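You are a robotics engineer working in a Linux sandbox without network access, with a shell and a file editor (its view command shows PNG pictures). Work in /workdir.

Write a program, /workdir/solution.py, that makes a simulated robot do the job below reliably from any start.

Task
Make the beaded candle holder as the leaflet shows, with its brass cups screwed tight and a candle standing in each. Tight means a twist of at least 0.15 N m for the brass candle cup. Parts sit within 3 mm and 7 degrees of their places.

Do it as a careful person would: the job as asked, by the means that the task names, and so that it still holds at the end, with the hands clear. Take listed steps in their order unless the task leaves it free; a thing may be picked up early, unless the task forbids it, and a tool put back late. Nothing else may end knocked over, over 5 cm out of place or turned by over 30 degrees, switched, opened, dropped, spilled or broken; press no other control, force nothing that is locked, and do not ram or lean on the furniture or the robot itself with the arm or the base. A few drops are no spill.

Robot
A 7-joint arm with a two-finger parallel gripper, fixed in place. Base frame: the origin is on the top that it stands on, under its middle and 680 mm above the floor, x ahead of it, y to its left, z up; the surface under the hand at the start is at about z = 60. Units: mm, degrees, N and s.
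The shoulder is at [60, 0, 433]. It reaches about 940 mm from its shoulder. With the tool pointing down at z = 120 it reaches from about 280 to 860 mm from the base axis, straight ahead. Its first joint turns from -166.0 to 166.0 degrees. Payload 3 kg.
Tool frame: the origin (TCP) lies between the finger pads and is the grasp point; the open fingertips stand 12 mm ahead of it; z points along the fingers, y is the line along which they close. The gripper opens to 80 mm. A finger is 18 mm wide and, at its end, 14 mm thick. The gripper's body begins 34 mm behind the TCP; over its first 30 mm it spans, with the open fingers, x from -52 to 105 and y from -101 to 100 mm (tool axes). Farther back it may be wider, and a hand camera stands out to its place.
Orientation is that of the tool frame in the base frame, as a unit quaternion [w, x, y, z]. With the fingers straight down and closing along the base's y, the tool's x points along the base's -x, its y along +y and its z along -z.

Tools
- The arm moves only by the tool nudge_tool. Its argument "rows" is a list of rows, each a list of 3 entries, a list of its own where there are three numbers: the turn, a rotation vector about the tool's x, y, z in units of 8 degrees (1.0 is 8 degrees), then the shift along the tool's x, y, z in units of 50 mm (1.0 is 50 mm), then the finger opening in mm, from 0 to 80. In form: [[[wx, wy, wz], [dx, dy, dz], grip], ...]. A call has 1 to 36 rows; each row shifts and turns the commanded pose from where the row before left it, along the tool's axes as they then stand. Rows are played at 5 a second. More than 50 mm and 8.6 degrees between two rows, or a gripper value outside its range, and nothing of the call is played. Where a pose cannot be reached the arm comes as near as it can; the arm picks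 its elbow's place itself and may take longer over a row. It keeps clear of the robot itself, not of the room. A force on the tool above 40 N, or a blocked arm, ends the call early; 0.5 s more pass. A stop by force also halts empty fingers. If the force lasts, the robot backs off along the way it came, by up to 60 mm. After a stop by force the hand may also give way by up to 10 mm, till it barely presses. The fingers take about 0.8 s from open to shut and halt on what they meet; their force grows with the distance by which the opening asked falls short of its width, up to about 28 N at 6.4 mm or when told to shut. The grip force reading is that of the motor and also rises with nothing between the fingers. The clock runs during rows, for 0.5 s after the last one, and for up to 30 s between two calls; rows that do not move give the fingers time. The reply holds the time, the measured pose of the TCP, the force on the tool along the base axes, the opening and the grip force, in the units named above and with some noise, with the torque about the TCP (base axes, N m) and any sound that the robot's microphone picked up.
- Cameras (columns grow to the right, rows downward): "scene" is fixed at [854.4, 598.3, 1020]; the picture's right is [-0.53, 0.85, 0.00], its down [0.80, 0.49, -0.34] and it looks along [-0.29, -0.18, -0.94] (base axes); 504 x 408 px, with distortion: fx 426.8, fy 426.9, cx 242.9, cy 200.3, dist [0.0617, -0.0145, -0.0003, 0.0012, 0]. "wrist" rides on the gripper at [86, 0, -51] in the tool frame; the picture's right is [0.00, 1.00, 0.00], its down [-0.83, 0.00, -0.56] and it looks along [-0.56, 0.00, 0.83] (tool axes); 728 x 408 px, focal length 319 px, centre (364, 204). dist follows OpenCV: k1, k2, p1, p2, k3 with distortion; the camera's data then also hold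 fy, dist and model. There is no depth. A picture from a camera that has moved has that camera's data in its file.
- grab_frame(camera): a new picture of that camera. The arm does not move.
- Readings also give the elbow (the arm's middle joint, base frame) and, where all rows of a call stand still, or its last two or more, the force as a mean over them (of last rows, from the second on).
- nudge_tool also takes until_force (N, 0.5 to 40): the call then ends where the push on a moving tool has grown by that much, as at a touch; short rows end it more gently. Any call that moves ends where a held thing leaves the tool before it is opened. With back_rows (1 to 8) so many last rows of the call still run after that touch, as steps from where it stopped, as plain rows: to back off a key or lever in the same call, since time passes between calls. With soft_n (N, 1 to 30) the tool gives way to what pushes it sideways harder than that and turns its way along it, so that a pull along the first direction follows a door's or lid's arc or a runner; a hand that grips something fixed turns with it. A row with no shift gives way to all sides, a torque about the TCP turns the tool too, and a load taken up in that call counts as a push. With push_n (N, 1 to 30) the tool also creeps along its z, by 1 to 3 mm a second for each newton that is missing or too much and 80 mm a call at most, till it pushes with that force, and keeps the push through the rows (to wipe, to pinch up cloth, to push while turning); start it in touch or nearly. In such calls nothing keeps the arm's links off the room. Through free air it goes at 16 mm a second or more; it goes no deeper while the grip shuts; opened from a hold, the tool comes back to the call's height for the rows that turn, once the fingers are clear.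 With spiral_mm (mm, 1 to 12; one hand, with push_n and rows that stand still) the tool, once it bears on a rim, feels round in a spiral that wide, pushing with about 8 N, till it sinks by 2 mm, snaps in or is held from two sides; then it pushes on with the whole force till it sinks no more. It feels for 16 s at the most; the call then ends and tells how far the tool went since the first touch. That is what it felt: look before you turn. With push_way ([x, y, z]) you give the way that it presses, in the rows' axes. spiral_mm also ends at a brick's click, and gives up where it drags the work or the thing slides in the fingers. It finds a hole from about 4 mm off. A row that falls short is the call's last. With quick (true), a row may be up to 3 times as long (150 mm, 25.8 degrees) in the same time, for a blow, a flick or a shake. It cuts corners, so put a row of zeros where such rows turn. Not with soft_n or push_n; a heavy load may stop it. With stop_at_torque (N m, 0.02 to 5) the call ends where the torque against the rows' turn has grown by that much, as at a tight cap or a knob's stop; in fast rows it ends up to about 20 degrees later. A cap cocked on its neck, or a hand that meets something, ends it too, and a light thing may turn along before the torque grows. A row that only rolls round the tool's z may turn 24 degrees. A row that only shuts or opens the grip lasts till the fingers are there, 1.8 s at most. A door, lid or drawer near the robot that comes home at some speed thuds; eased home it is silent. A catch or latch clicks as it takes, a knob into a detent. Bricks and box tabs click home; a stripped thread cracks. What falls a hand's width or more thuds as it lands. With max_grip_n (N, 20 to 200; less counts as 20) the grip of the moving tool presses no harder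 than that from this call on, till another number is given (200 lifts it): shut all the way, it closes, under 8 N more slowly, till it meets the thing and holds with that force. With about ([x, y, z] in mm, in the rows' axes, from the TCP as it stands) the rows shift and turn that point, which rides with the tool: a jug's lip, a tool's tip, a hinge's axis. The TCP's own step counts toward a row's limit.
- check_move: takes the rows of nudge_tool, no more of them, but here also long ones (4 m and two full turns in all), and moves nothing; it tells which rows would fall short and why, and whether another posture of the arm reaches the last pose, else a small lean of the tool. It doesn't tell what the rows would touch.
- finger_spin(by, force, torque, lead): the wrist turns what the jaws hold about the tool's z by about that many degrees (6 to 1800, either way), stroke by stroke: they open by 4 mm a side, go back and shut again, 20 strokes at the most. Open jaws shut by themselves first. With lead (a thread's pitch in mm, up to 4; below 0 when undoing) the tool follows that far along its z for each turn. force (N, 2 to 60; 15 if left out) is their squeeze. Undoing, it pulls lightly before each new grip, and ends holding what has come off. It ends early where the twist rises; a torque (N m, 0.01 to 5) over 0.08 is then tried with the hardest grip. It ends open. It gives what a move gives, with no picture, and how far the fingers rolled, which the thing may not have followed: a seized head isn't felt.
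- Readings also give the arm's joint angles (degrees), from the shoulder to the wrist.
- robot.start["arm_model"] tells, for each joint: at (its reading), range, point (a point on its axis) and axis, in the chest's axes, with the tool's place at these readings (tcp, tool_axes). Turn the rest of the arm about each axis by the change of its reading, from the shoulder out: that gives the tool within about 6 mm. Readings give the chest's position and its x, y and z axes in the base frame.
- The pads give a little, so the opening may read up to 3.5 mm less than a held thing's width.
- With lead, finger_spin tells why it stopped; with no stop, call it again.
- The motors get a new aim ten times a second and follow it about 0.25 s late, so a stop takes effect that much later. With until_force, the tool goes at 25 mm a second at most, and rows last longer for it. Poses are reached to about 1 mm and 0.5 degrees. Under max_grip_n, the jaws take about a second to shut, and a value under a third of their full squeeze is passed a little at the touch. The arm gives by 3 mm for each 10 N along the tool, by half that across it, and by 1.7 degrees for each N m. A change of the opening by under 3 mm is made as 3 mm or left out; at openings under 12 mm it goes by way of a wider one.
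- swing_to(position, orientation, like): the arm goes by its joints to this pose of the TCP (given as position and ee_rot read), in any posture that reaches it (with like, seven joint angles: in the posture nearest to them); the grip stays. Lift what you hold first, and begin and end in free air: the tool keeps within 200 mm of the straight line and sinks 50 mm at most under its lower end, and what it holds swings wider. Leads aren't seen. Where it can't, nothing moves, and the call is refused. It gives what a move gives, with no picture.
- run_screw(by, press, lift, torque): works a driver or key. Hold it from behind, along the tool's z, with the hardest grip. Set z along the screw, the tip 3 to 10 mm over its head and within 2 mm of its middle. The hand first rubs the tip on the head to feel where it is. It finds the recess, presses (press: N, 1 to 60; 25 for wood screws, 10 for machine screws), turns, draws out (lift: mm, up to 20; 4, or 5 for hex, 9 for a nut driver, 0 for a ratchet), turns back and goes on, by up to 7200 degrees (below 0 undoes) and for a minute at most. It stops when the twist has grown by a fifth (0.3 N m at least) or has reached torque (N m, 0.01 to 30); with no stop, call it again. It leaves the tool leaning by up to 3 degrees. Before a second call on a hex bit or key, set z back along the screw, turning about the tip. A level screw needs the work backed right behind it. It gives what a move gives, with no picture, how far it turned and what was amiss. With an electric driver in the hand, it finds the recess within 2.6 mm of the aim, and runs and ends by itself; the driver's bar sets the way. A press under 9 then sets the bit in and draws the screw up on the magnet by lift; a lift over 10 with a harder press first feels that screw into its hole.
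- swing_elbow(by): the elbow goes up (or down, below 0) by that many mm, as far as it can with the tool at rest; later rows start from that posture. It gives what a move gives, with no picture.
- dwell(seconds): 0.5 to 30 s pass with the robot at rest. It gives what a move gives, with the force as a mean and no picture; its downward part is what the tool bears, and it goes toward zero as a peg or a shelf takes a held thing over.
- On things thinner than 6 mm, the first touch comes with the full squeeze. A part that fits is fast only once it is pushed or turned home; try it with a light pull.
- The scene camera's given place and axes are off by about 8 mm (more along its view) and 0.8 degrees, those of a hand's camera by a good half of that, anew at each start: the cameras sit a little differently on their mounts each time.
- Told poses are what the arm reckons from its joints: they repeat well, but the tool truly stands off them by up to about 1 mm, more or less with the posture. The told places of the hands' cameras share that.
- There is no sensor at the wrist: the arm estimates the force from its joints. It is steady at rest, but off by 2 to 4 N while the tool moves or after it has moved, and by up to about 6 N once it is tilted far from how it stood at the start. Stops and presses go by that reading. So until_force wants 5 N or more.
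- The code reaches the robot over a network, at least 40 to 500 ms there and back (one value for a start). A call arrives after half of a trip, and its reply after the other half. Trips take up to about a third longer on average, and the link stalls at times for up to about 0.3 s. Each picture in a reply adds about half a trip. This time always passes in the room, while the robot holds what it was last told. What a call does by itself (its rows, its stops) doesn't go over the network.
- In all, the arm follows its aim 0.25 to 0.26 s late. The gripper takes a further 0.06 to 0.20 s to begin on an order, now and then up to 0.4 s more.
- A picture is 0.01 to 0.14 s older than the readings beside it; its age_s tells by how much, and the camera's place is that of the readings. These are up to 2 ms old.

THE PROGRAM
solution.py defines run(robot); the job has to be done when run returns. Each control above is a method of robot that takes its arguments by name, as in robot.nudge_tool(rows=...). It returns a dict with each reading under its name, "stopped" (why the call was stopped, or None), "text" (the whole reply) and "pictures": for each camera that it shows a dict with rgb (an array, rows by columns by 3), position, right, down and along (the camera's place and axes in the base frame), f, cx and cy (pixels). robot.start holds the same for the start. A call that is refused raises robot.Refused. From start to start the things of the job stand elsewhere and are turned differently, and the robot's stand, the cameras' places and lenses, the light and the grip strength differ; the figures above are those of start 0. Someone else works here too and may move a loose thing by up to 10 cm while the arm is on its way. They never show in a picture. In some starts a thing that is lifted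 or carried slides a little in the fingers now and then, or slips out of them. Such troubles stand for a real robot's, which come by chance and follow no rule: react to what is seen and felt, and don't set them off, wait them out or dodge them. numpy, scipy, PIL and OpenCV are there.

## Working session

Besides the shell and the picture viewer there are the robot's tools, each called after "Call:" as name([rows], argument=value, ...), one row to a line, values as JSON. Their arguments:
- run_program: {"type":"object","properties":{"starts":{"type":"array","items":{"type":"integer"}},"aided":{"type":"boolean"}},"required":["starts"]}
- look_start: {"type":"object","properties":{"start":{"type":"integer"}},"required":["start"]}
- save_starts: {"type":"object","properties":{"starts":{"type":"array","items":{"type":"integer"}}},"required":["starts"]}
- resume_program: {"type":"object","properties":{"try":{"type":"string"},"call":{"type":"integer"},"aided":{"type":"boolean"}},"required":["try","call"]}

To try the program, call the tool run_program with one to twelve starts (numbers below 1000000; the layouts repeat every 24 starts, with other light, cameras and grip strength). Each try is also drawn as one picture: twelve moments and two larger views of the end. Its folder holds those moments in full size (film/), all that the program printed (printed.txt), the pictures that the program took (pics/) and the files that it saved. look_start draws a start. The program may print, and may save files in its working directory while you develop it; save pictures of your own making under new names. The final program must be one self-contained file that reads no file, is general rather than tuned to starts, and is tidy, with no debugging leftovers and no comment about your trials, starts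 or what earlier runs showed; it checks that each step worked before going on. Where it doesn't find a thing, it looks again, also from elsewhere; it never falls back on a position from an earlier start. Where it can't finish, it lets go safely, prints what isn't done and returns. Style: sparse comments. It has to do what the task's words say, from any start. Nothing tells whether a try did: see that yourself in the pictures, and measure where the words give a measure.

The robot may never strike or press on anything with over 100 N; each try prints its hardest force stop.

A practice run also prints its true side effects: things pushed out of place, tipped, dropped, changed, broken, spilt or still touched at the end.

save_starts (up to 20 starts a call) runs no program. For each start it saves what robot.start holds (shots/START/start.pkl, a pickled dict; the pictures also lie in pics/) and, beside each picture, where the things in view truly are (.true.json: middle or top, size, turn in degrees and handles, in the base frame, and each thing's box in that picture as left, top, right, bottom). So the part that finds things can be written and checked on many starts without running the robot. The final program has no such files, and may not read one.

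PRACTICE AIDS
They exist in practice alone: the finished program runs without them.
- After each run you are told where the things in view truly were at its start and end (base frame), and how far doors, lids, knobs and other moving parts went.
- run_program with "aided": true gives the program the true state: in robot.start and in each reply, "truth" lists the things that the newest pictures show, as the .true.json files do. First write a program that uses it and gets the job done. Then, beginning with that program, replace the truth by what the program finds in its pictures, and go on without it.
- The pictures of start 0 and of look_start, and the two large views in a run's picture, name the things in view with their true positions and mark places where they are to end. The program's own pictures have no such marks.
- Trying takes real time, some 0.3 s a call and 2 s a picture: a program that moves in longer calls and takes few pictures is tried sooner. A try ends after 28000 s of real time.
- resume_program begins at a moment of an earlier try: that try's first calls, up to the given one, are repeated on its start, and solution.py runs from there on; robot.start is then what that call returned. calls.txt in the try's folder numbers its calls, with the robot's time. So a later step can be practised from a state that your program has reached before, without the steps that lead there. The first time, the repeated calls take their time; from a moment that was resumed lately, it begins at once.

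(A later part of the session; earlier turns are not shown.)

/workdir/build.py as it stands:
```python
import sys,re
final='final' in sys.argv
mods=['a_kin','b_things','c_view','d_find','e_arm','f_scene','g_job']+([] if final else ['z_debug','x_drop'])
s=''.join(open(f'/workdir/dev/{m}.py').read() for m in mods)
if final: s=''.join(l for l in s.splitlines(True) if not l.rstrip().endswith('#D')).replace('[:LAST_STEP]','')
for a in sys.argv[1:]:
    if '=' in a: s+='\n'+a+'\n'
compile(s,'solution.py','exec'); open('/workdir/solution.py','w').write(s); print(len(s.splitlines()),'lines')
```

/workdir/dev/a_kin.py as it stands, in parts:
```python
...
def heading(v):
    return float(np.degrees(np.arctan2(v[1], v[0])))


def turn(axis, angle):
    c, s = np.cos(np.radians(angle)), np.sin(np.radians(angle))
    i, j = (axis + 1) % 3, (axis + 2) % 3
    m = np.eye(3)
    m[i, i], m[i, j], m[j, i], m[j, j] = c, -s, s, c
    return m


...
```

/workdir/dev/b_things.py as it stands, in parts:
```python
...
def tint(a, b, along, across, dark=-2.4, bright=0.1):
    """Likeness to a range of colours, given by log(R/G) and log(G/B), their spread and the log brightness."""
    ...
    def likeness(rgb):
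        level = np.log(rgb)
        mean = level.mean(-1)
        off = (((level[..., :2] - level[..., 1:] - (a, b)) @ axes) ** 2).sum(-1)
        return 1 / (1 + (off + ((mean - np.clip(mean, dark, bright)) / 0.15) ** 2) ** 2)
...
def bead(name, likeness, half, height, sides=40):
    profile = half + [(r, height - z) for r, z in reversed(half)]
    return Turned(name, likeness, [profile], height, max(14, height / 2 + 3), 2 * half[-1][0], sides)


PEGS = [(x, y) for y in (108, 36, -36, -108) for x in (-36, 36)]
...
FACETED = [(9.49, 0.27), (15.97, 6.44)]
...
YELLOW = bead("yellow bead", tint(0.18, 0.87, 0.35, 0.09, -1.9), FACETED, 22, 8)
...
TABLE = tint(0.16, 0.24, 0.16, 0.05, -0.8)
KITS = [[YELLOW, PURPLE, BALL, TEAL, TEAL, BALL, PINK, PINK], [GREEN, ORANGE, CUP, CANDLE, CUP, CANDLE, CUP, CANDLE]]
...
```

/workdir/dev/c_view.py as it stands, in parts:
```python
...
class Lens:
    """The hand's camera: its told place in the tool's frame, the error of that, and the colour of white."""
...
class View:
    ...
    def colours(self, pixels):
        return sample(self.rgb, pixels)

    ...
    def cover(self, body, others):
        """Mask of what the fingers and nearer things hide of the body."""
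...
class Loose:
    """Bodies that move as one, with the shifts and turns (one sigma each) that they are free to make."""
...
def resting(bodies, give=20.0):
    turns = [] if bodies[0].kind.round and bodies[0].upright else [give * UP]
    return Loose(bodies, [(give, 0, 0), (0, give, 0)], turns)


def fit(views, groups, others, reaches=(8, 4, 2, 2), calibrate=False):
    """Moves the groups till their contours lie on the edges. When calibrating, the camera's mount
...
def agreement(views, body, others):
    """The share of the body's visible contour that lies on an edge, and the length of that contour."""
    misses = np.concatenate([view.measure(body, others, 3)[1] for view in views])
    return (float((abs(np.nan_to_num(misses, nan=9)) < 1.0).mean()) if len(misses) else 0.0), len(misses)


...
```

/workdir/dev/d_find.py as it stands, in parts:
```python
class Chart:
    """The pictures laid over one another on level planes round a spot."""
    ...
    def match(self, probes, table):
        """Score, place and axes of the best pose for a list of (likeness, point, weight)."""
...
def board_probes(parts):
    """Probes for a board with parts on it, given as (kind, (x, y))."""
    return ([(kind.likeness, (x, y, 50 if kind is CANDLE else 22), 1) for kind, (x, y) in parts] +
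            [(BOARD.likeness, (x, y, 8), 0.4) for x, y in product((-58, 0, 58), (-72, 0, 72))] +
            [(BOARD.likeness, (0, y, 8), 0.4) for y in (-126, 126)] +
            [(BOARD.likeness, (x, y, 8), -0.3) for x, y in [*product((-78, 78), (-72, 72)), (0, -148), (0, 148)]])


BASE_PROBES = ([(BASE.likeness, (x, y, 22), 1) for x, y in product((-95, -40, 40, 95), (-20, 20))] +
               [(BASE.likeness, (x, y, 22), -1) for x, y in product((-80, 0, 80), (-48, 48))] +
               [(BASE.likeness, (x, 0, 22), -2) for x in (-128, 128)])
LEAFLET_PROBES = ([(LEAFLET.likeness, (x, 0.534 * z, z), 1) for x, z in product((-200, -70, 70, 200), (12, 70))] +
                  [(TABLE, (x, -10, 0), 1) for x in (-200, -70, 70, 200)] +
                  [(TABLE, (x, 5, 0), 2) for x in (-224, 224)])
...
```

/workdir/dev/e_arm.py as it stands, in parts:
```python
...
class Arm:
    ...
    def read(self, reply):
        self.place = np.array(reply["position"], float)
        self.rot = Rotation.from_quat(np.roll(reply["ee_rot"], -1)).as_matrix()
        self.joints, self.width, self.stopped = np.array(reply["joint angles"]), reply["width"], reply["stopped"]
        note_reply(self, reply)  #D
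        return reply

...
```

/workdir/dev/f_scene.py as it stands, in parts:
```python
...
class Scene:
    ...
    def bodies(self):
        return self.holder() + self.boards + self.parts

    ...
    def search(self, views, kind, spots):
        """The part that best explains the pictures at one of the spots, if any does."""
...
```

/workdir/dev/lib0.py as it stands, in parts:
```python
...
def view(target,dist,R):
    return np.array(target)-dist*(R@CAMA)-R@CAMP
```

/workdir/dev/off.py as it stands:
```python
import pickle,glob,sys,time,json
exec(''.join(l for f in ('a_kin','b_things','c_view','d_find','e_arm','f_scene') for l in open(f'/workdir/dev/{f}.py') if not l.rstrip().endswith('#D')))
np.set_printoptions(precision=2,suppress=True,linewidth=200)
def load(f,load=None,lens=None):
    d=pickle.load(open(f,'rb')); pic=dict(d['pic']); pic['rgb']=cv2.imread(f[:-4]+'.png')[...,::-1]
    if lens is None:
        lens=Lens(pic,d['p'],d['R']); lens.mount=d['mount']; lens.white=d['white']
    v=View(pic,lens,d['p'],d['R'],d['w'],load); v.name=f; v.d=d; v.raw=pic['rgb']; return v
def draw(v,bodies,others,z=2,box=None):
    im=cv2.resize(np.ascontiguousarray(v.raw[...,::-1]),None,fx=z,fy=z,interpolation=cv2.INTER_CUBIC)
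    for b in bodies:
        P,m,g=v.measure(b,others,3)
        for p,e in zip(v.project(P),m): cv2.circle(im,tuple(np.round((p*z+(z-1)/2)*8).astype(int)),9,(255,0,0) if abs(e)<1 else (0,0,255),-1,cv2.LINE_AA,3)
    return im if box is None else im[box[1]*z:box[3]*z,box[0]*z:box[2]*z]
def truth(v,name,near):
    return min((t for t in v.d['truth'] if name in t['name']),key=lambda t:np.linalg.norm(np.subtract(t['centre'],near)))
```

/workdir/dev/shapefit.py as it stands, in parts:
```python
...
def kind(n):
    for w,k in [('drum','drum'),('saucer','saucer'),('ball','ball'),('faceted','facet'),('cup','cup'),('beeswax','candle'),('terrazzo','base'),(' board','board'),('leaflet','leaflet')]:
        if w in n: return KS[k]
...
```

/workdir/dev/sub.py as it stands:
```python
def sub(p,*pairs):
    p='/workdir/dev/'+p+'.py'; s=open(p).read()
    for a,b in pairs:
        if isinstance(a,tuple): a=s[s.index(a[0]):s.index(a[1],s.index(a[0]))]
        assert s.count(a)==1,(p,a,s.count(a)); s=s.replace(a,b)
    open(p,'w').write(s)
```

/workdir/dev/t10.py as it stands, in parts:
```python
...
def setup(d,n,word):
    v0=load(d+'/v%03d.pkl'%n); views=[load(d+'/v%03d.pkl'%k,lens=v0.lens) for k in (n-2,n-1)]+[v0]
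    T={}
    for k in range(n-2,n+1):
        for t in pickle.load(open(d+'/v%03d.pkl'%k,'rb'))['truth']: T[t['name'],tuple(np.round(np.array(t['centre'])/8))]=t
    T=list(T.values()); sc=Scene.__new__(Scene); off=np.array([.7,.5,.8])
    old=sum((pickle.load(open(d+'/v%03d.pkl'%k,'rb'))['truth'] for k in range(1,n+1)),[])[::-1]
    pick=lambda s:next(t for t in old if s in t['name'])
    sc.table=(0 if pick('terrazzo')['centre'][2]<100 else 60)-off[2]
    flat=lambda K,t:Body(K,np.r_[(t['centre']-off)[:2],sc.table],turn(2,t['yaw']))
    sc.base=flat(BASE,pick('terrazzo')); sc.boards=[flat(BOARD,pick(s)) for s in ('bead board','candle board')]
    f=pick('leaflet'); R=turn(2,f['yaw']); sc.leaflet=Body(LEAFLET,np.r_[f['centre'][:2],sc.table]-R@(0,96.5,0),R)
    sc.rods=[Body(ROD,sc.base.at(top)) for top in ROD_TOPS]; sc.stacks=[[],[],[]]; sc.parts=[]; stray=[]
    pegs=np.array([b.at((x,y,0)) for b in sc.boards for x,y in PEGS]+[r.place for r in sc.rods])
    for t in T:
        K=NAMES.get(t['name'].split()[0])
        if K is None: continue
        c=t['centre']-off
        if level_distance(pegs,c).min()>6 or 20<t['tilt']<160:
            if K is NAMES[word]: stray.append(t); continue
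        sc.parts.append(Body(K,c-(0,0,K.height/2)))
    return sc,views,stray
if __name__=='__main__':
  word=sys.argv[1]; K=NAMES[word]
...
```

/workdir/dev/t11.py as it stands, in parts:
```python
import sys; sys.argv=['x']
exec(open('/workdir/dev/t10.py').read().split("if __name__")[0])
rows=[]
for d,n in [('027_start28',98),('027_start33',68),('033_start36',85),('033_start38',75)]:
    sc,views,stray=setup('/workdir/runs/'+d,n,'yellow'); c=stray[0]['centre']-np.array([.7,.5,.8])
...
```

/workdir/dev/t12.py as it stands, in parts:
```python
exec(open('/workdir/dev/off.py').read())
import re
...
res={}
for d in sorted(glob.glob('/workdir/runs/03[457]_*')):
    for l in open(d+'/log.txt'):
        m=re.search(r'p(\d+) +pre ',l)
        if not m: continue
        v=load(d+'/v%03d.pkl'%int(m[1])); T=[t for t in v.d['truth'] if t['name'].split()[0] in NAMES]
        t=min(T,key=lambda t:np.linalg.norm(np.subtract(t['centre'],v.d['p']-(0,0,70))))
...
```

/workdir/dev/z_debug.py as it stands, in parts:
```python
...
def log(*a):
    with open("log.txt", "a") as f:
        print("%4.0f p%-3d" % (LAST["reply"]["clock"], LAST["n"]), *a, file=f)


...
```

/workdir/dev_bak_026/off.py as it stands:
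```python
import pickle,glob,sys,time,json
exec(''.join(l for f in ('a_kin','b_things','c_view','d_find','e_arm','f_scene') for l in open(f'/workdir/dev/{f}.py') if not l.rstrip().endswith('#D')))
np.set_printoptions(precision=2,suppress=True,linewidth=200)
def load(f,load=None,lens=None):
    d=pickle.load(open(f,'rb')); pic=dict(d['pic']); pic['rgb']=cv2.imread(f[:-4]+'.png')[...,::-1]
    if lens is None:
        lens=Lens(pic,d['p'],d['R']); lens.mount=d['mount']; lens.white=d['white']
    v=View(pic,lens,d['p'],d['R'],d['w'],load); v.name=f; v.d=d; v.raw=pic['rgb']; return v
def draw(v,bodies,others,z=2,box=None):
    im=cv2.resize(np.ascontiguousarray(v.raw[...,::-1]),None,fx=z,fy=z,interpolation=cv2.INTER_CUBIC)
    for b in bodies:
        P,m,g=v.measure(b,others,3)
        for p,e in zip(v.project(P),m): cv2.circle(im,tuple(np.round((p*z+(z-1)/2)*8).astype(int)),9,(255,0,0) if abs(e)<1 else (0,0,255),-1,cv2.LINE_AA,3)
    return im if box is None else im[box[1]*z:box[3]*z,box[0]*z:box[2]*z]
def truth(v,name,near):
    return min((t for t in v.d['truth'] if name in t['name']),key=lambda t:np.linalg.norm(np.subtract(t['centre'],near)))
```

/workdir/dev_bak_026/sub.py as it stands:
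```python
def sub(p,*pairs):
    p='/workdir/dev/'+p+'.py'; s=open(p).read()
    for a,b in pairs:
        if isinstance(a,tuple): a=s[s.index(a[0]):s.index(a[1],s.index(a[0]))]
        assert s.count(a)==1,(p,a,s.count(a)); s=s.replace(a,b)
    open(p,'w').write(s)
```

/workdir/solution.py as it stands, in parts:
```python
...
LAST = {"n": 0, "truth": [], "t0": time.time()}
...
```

View /workdir/v/a.png

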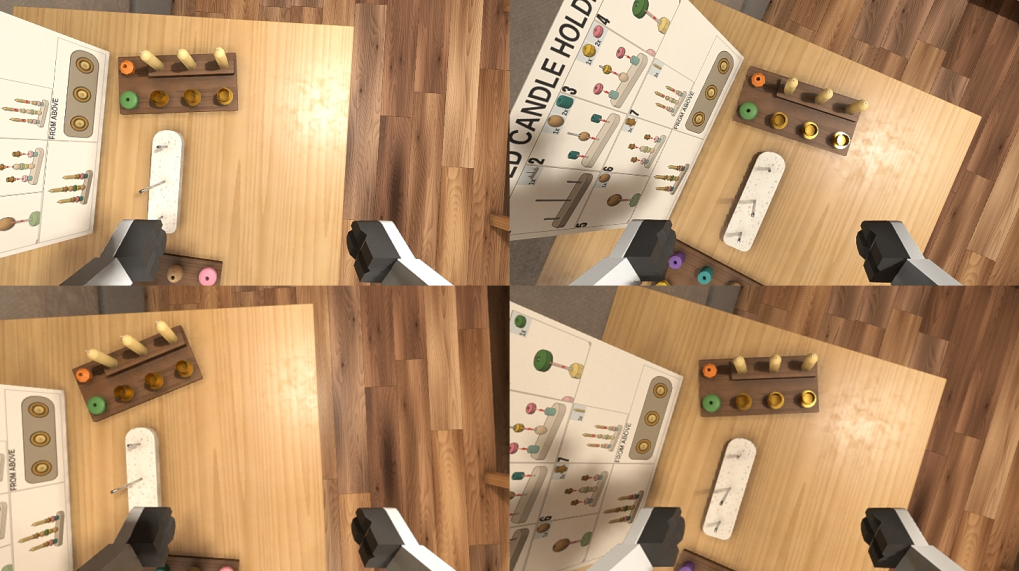

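```bash
cd /workdir; cp -r dev dev_bak_037; grep -n "white" dev/[a-g]_*.py | cut -c1-170; cat > /tmp/e.py <<'E'
import sys; sys.path.insert(0,'/workdir/dev')
from sub import sub
sub('c_view',('''        self.mount, self.white = np.zeros(6), None
''','''        self.mount, self.white = np.zeros(6), None

    def find_white(self, views):
        """Its level comes from the palest pixels, its hue from the palest that are not overexposed."""
        pixels = np.concatenate([view.rgb[view.blind == 0] for view in views])
        pale, clean = (np.median(some[some[:, 2] >= np.percentile(some[:, 2], share)], axis=0)
                       for some, share in ((pixels, 93), (pixels[pixels.max(1) < CLIPPED], 97)))
        self.white = pale if pale.max() < CLIPPED else clean * (pale / clean).max()

    def balance(self, rgb):
        share = rgb / self.white
        return np.where(rgb < CLIPPED, share, share.max(-1, keepdims=True))
'''),('kind.likeness(strip / self.lens.white)','kind.likeness(self.lens.balance(strip))'),
('body.kind.likeness(view.rgb[mask > view.cover(body, others)] / view.lens.white)','body.kind.likeness(view.lens.balance(view.rgb[mask > view.cover(body, others)]))'),
('class Body:','CLIPPED = 256\n\n\nclass Body:'))
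sub('d_find',('likeness(view.rgb / view.lens.white) - 1','likeness(view.lens.balance(view.rgb)) - 1'),('kind.likeness(view.rgb / view.lens.white) * unknown','kind.likeness(view.lens.balance(view.rgb)) * unknown'))
sub('f_scene',('TABLE(view.colours(pixels) / view.lens.white)','TABLE(view.lens.balance(view.colours(pixels)))'))
sub('g_job',(('            pixels = np.concatenate([view.rgb','            try:'),'            arm.lens.find_white(views)\n'))
E
python3 /tmp/e.py; cat > dev/t13.py <<'E'
src=open('/workdir/dev/off.py').read()
import sys
old='old' in sys.argv
exec(src.replace('/dev/{f}','/dev_bak_037/{f}') if old else src)
import re
def views_of(d,gain,cast=(1,1,1)):
    vs=[]; lens=None
    for k in range(1,5):
        D=pickle.load(open(d+'/v%03d.pkl'%k,'rb')); pic=dict(D['pic'])
        pic['rgb']=np.clip(cv2.imread(d+'/v%03d.png'%k)[...,::-1]*gain*np.array(cast),0,255).round()
        lens=lens or Lens(pic,D['p'],D['R']); vs.append(View(pic,lens,D['p'],D['R'],D['w'])); vs[-1].d=D
    if old:
        px=np.concatenate([v.rgb[v.blind==0] for v in vs]); lens.white=np.median(px[px[:,2]>=np.percentile(px[:,2],93)],axis=0)
    else: lens.find_white(vs)
    return vs
def coarse(vs):
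    b=next(t for v in vs for t in v.d['truth'] if 'terrazzo' in t['name']); z=0 if b['centre'][2]<100 else 60
    ch=Chart(vs,b['centre'],480)
    return [ch.match(p,z)[0] for p in [board_probes(zip(k,PEGS)) for k in KITS]+[BASE_PROBES,LEAFLET_PROBES]]
if __name__=='__main__':
  runs={d.split('start')[1]:d for d in sorted(glob.glob('/workdir/runs/0[23]*')) if glob.glob(d+'/v004.pkl') and 'coarse' in open(d+'/log.txt').read()}
  for gain in (0.6,1,1.12,1.25):
    R={s:coarse(views_of(d,gain)) for s,d in runs.items()}; A=np.array(list(R.values()))
    print(gain,len(A),'min',A.min(0),[list(R)[k] for k in A.argmin(0)],'p10',np.percentile(A,10,axis=0),'median',np.median(A,0),flush=True)
E
(python3 dev/t13.py old > /tmp/o.txt &  python3 dev/t13.py > /tmp/n.txt; wait); cat /tmp/o.txt; echo; cat /tmp/n.txt
```

```text
dev/c_view.py:37:    """The hand's camera: its told place in the tool's frame, the error of that, and the colour of white."""
dev/c_view.py:42:        self.mount, self.white = np.zeros(6), None
dev/c_view.py:134:        like = kind.likeness(strip / self.lens.white)
dev/c_view.py:246:        found.append(body.kind.likeness(view.rgb[mask > view.cover(body, others)] / view.lens.white))
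dev/d_find.py:23:            self.images[likeness] = [2 * likeness(view.rgb / view.lens.white) - 1 for view in self.views]
dev/d_find.py:67:        images.append(cv2.GaussianBlur(kind.likeness(view.rgb / view.lens.white) * unknown, (0, 0), 4) * busy)
dev/f_scene.py:50:            plain = TABLE(view.colours(pixels) / view.lens.white) > 0.3
dev/g_job.py:33:            arm.lens.white = np.median(pixels[pixels[:, 2] >= np.percentile(pixels[:, 2], 93)], axis=0)
0.6 31 min [0.61 0.47 0.8  0.55] ['63', '63', '63', '63'] p10 [0.7  0.55 0.88 0.76] median [0.76 0.64 0.95 0.82]
1 31 min [0.6  0.47 0.78 0.51] ['63', '63', '63', '63'] p10 [0.71 0.56 0.88 0.75] median [0.76 0.65 0.95 0.8 ]
1.12 31 min [0.45 0.35 0.48 0.25] ['44', '68', '36', '63'] p10 [0.56 0.47 0.63 0.42] median [0.73 0.63 0.86 0.77]
1.25 31 min [0.21 0.09 0.55 0.02] ['50', '50', '50', '49'] p10 [0.3  0.29 0.68 0.21] median [0.54 0.52 0.86 0.38]

0.6 31 min [0.61 0.47 0.8  0.55] ['63', '63', '63', '63'] p10 [0.7  0.55 0.88 0.76] median [0.76 0.64 0.95 0.82]
1 31 min [0.7  0.56 0.92 0.69] ['36', '47', '50', '54'] p10 [0.71 0.62 0.93 0.75] median [0.77 0.65 0.96 0.8 ]
1.12 31 min [0.63 0.55 0.93 0.65] ['24', '60', '59', '63'] p10 [0.67 0.61 0.94 0.73] median [0.75 0.64 0.96 0.79]
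1.25 31 min [0.5  0.5  0.93 0.51] ['44', '24', '56', '63'] p10 [0.54 0.53 0.95 0.67] median [0.65 0.61 0.96 0.78]
```

```bash
cd /workdir; cat > /tmp/e.py <<'E'
import sys; sys.path.insert(0,'/workdir/dev')
from sub import sub
sub('b_things',('tint(0.16, 0.39, 0.16, 0.05, -1.7)','tint(0.18, 0.43, 0.19, 0.05, -1.8)'))
sub('f_scene',('if min(score for score, _, _ in found) < 0.45:','if min(score for score, _, _ in found) < (0.45 if len(views) < 8 else 0.33):'))
E
python3 dev/t10.py beeswax | cut -d'|' -f2 | sed 's/found//; s/tilt//' | tr '\n' ';' ; echo; python3 /tmp/e.py; python3 dev/t10.py beeswax | cut -d'|' -f2 | sed 's/found//; s/tilt//' | tr '\n' ';'; echo; python3 dev/t12.py candle
cat > dev/t14.py <<'E'
import sys; sys.argv=['x']
exec(open('/workdir/dev/t10.py').read().split("if __name__")[0])
sets=[]
for d,n in [('027_start28',98),('027_start33',68),('033_start36',85),('033_start36',92),('033_start38',75),('033_start38',82)]:
    sc,views,stray=setup('/workdir/runs/'+d,n,'yellow'); sets.append((views,sc.search(views,YELLOW,[stray[0]['centre']]),sc.bodies()))
for d in sorted(glob.glob('/workdir/runs/03[457]_*')):
    L=open(d+'/log.txt').read(); n=int(re.search(r'p(\d+) +pre ',L[L.index('yellow bead 1'):])[1]); v=load(d+'/v%03d.pkl'%n)
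    t=next(t for t in v.d['truth'] if 'yellow' in t['name']); c=[]
    for roll in (0,11,22,34):
        b=Body(YELLOW,t['centre']-np.array([0,0,11.5]),turn(2,roll)); fit([v],[resting([b],5)],[],(4,2,2)); c.append((agreement([v],b,[])[0],b))
    sets.append(([v],max(c,key=first)[1],[]))
def score(prof):
    K=bead('y',YELLOW.likeness,prof,22,8); out=[]
    for views,b,others in sets:
        b=Body(K,b.place,b.rot); fit(views,[Loose([b],np.diag([2,2,1]),np.diag([2,2,5]))],others,(3,2,2)); out.append(agreement(views,b,others)[0])
    return np.mean(out[:6]),np.mean(out[6:]),min(out)
print('now',np.array(score(FACETED))*100)
r=[(np.array(score([(a,0),(m,z)]))*100,a,m,z) for a in (7,8,9,10) for m in (15.6,16,16.4) for z in (5.5,6.5,7.5,8.5)]
for x in sorted(r,key=lambda x:-x[0][:2].sum())[:6]: print(x)
E
python3 dev/t14.py
```

```text
  0.91 0.8  0/0 1s;  0.82 0.6  0/0 1s;  0.88 1.1  0/0 1s;  0.87 0.7  0/0 1s;  0.61 1.2  90/90 6s;  0.77 0.6  90/90 1s;  0.80 1.3  0/0 1s;  0.90 0.7  0/0 1s;  0.96 1.5  0/0 1s;  0.59 1.1  0/0 7s;  0.91 2.0  0/0 1s;  0.77 0.9  0/0 1s;
  0.86 0.8  0/0 1s;  0.82 0.6  0/0 1s;  0.84 1.1  0/0 1s;  0.87 0.7  0/0 2s;  0.50 1.1  90/90 9s;  0.65 0.6  90/90 7s;  0.78 1.3  0/0 1s;  0.90 0.7  0/0 1s;  0.96 1.6  0/0 1s;  0.59 1.1  0/0 7s;  0.86 2.0  0/0 1s;  0.76 0.9  0/0 1s;
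candle 64 min agreement 0.72
   [ 0.47  0.9   0.27  0.56 -1.37 -1.58] ('035_start53', '54')
   [ 0.51  0.86  0.21  0.38 -0.79 -1.06] ('037_start63', '58')
   [ 0.53  0.99  0.1   0.33 -0.27 -0.42] ('034_start48', '54')
   [ 0.53  0.79  0.26  0.52 -1.24 -1.42] ('037_start49', '61')
   [ 0.54  0.99  0.11  0.33 -0.22 -0.38] ('034_start70', '65')
   [ 0.68  0.82  0.14  0.36 -0.79 -1.24] ('037_start62', '56')
   [ 0.9   0.94  0.14  0.37 -0.6  -0.78] ('037_start68', '49')Traceback (most recent call last):
  File "/workdir/dev/t14.py", line 5, in <module>
    sc,views,stray=setup('/workdir/runs/'+d,n,'yellow'); sets.append((views,sc.search(views,YELLOW,[stray[0]['centre']]),sc.bodies()))
                                                                            ~~~~~~~~~^^^^^^^^^^^^^^^^^^^^^^^^^^^^^^^^^^^
  File "<string>", line 869, in search
TypeError: can only concatenate list (not "int") to list
```

```bash
cd /workdir; cat > /tmp/e.py <<'E'
import sys; sys.path.insert(0,'/workdir/dev')
from sub import sub
sub('b_things',('tint(0.18, 0.43, 0.19, 0.05, -1.8)','tint(0.17, 0.41, 0.2, 0.055, -1.8, slope=54)'),
('dark=-2.4, bright=0.1):','dark=-2.4, bright=0.1, slope=None):'),('axes = turn(2, heading((a, b)))','axes = turn(2, slope or heading((a, b)))'))
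E
python3 /tmp/e.py; python3 dev/t10.py beeswax | cut -d'|' -f2 | sed 's/found//; s/tilt//' | tr '\n' ';'; echo; python3 dev/t12.py candle; sed -i "s/\[stray\[0\]\['centre'\]\]/[np.array(stray[0]['centre'])]/" dev/t14.py; python3 dev/t14.py
```

```text
  0.91 0.8  0/0 1s;  0.82 0.6  0/0 1s;  0.85 1.1  0/0 1s;  0.86 0.7  0/0 1s;  0.97 1.3  90/90 2s;  0.96 0.7  90/90 1s;  0.77 1.3  0/0 1s;  0.88 0.7  0/0 1s;  0.96 1.5  0/0 1s;  0.60 1.0  0/0 7s;  0.91 2.0  0/0 1s;  0.73 0.9  0/0 6s;
candle 64 min agreement 0.76
   [ 0.53  0.89  0.27  0.56 -1.37 -1.58] ('035_start53', '54')
   [ 0.54  0.85  0.21  0.38 -0.79 -1.06] ('037_start63', '58')
   [ 0.63  0.8   0.26  0.52 -1.24 -1.42] ('037_start49', '61')
   [ 0.64  0.77  0.25  0.52 -1.43 -1.62] ('037_start61', '54')
   [ 0.66  0.92  0.21  0.4  -0.75 -1.02] ('037_start63', '61')
   [ 0.86  0.96  0.1   0.33 -0.26 -0.43] ('034_start69', '62')
   [ 0.95  0.94  0.14  0.37 -0.6  -0.78] ('037_start68', '49')
now [72.4 74.  58. ]
(array([75.4, 79.6, 48.6]), 9, 15.6, 6.5)
(array([74.8, 79.7, 46.8]), 8, 15.6, 6.5)
(array([74.9, 77.8, 51.4]), 10, 15.6, 6.5)
(array([72.6, 79.7, 46.8]), 7, 15.6, 6.5)
(array([73.8, 76.1, 55.6]), 10, 16, 7.5)
(array([73.4, 76.4, 44.3]), 9, 16, 7.5)
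```

```bash
cd /workdir; cat > /tmp/e.py <<'E'
import sys; sys.path.insert(0,'/workdir/dev')
from sub import sub
sub('g_job',('''                log("LOST", lost)  #D
''','''                print(f"{kind.name} on rod {rod + 1}: {lost}")
                log("LOST", lost)  #D
'''))
E
python3 /tmp/e.py; python3 build.py final; awk 'length>120{print FNR": "length}' solution.py; grep -c "#D\|LAST" solution.py; python3 -c "import solution"; rm -rf __pycache__; tail -32 solution.py; cp solution.py v/final_a.py
```

```text
1538 lines
0
            scene.follow(views, scene.holder())
        for part in (part for stack in scene.stacks for part in stack if views):
            sure = all_show(views, [part], scene.bodies())
            if sure is not None and sure < 0.2:
                raise Trouble(f"a {part.kind.name} does not show in its place")

    def let_go(self):
        arm = self.arm
        with suppress(Trouble):
            if self.held:
                self.set_aside()
        if self.held:
            arm.slide(np.r_[arm.place[:2], self.scene.table], step=5, until_force=8)
        arm.grip(arm.width + 14)
        arm.rise(80, step=15)


def run(robot):
    job, steps = Job(robot), STEPS
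    try:
        job.survey()
        while steps:
            job.persist(*steps[0])
            steps = steps[1:]
        job.arm.rise(60)
        job.verify()
        print("Done: all beads are on, the cups are tight and the candles stand in them.")
    except (Trouble, robot.Refused) as trouble:
        with suppress(robot.Refused):
            job.let_go()
        print(f"Stopped: {trouble}. Not done:",
              ", ".join(f"{kind.name} on rod {rod + 1}" for kind, rod in steps) or "the last check")
```

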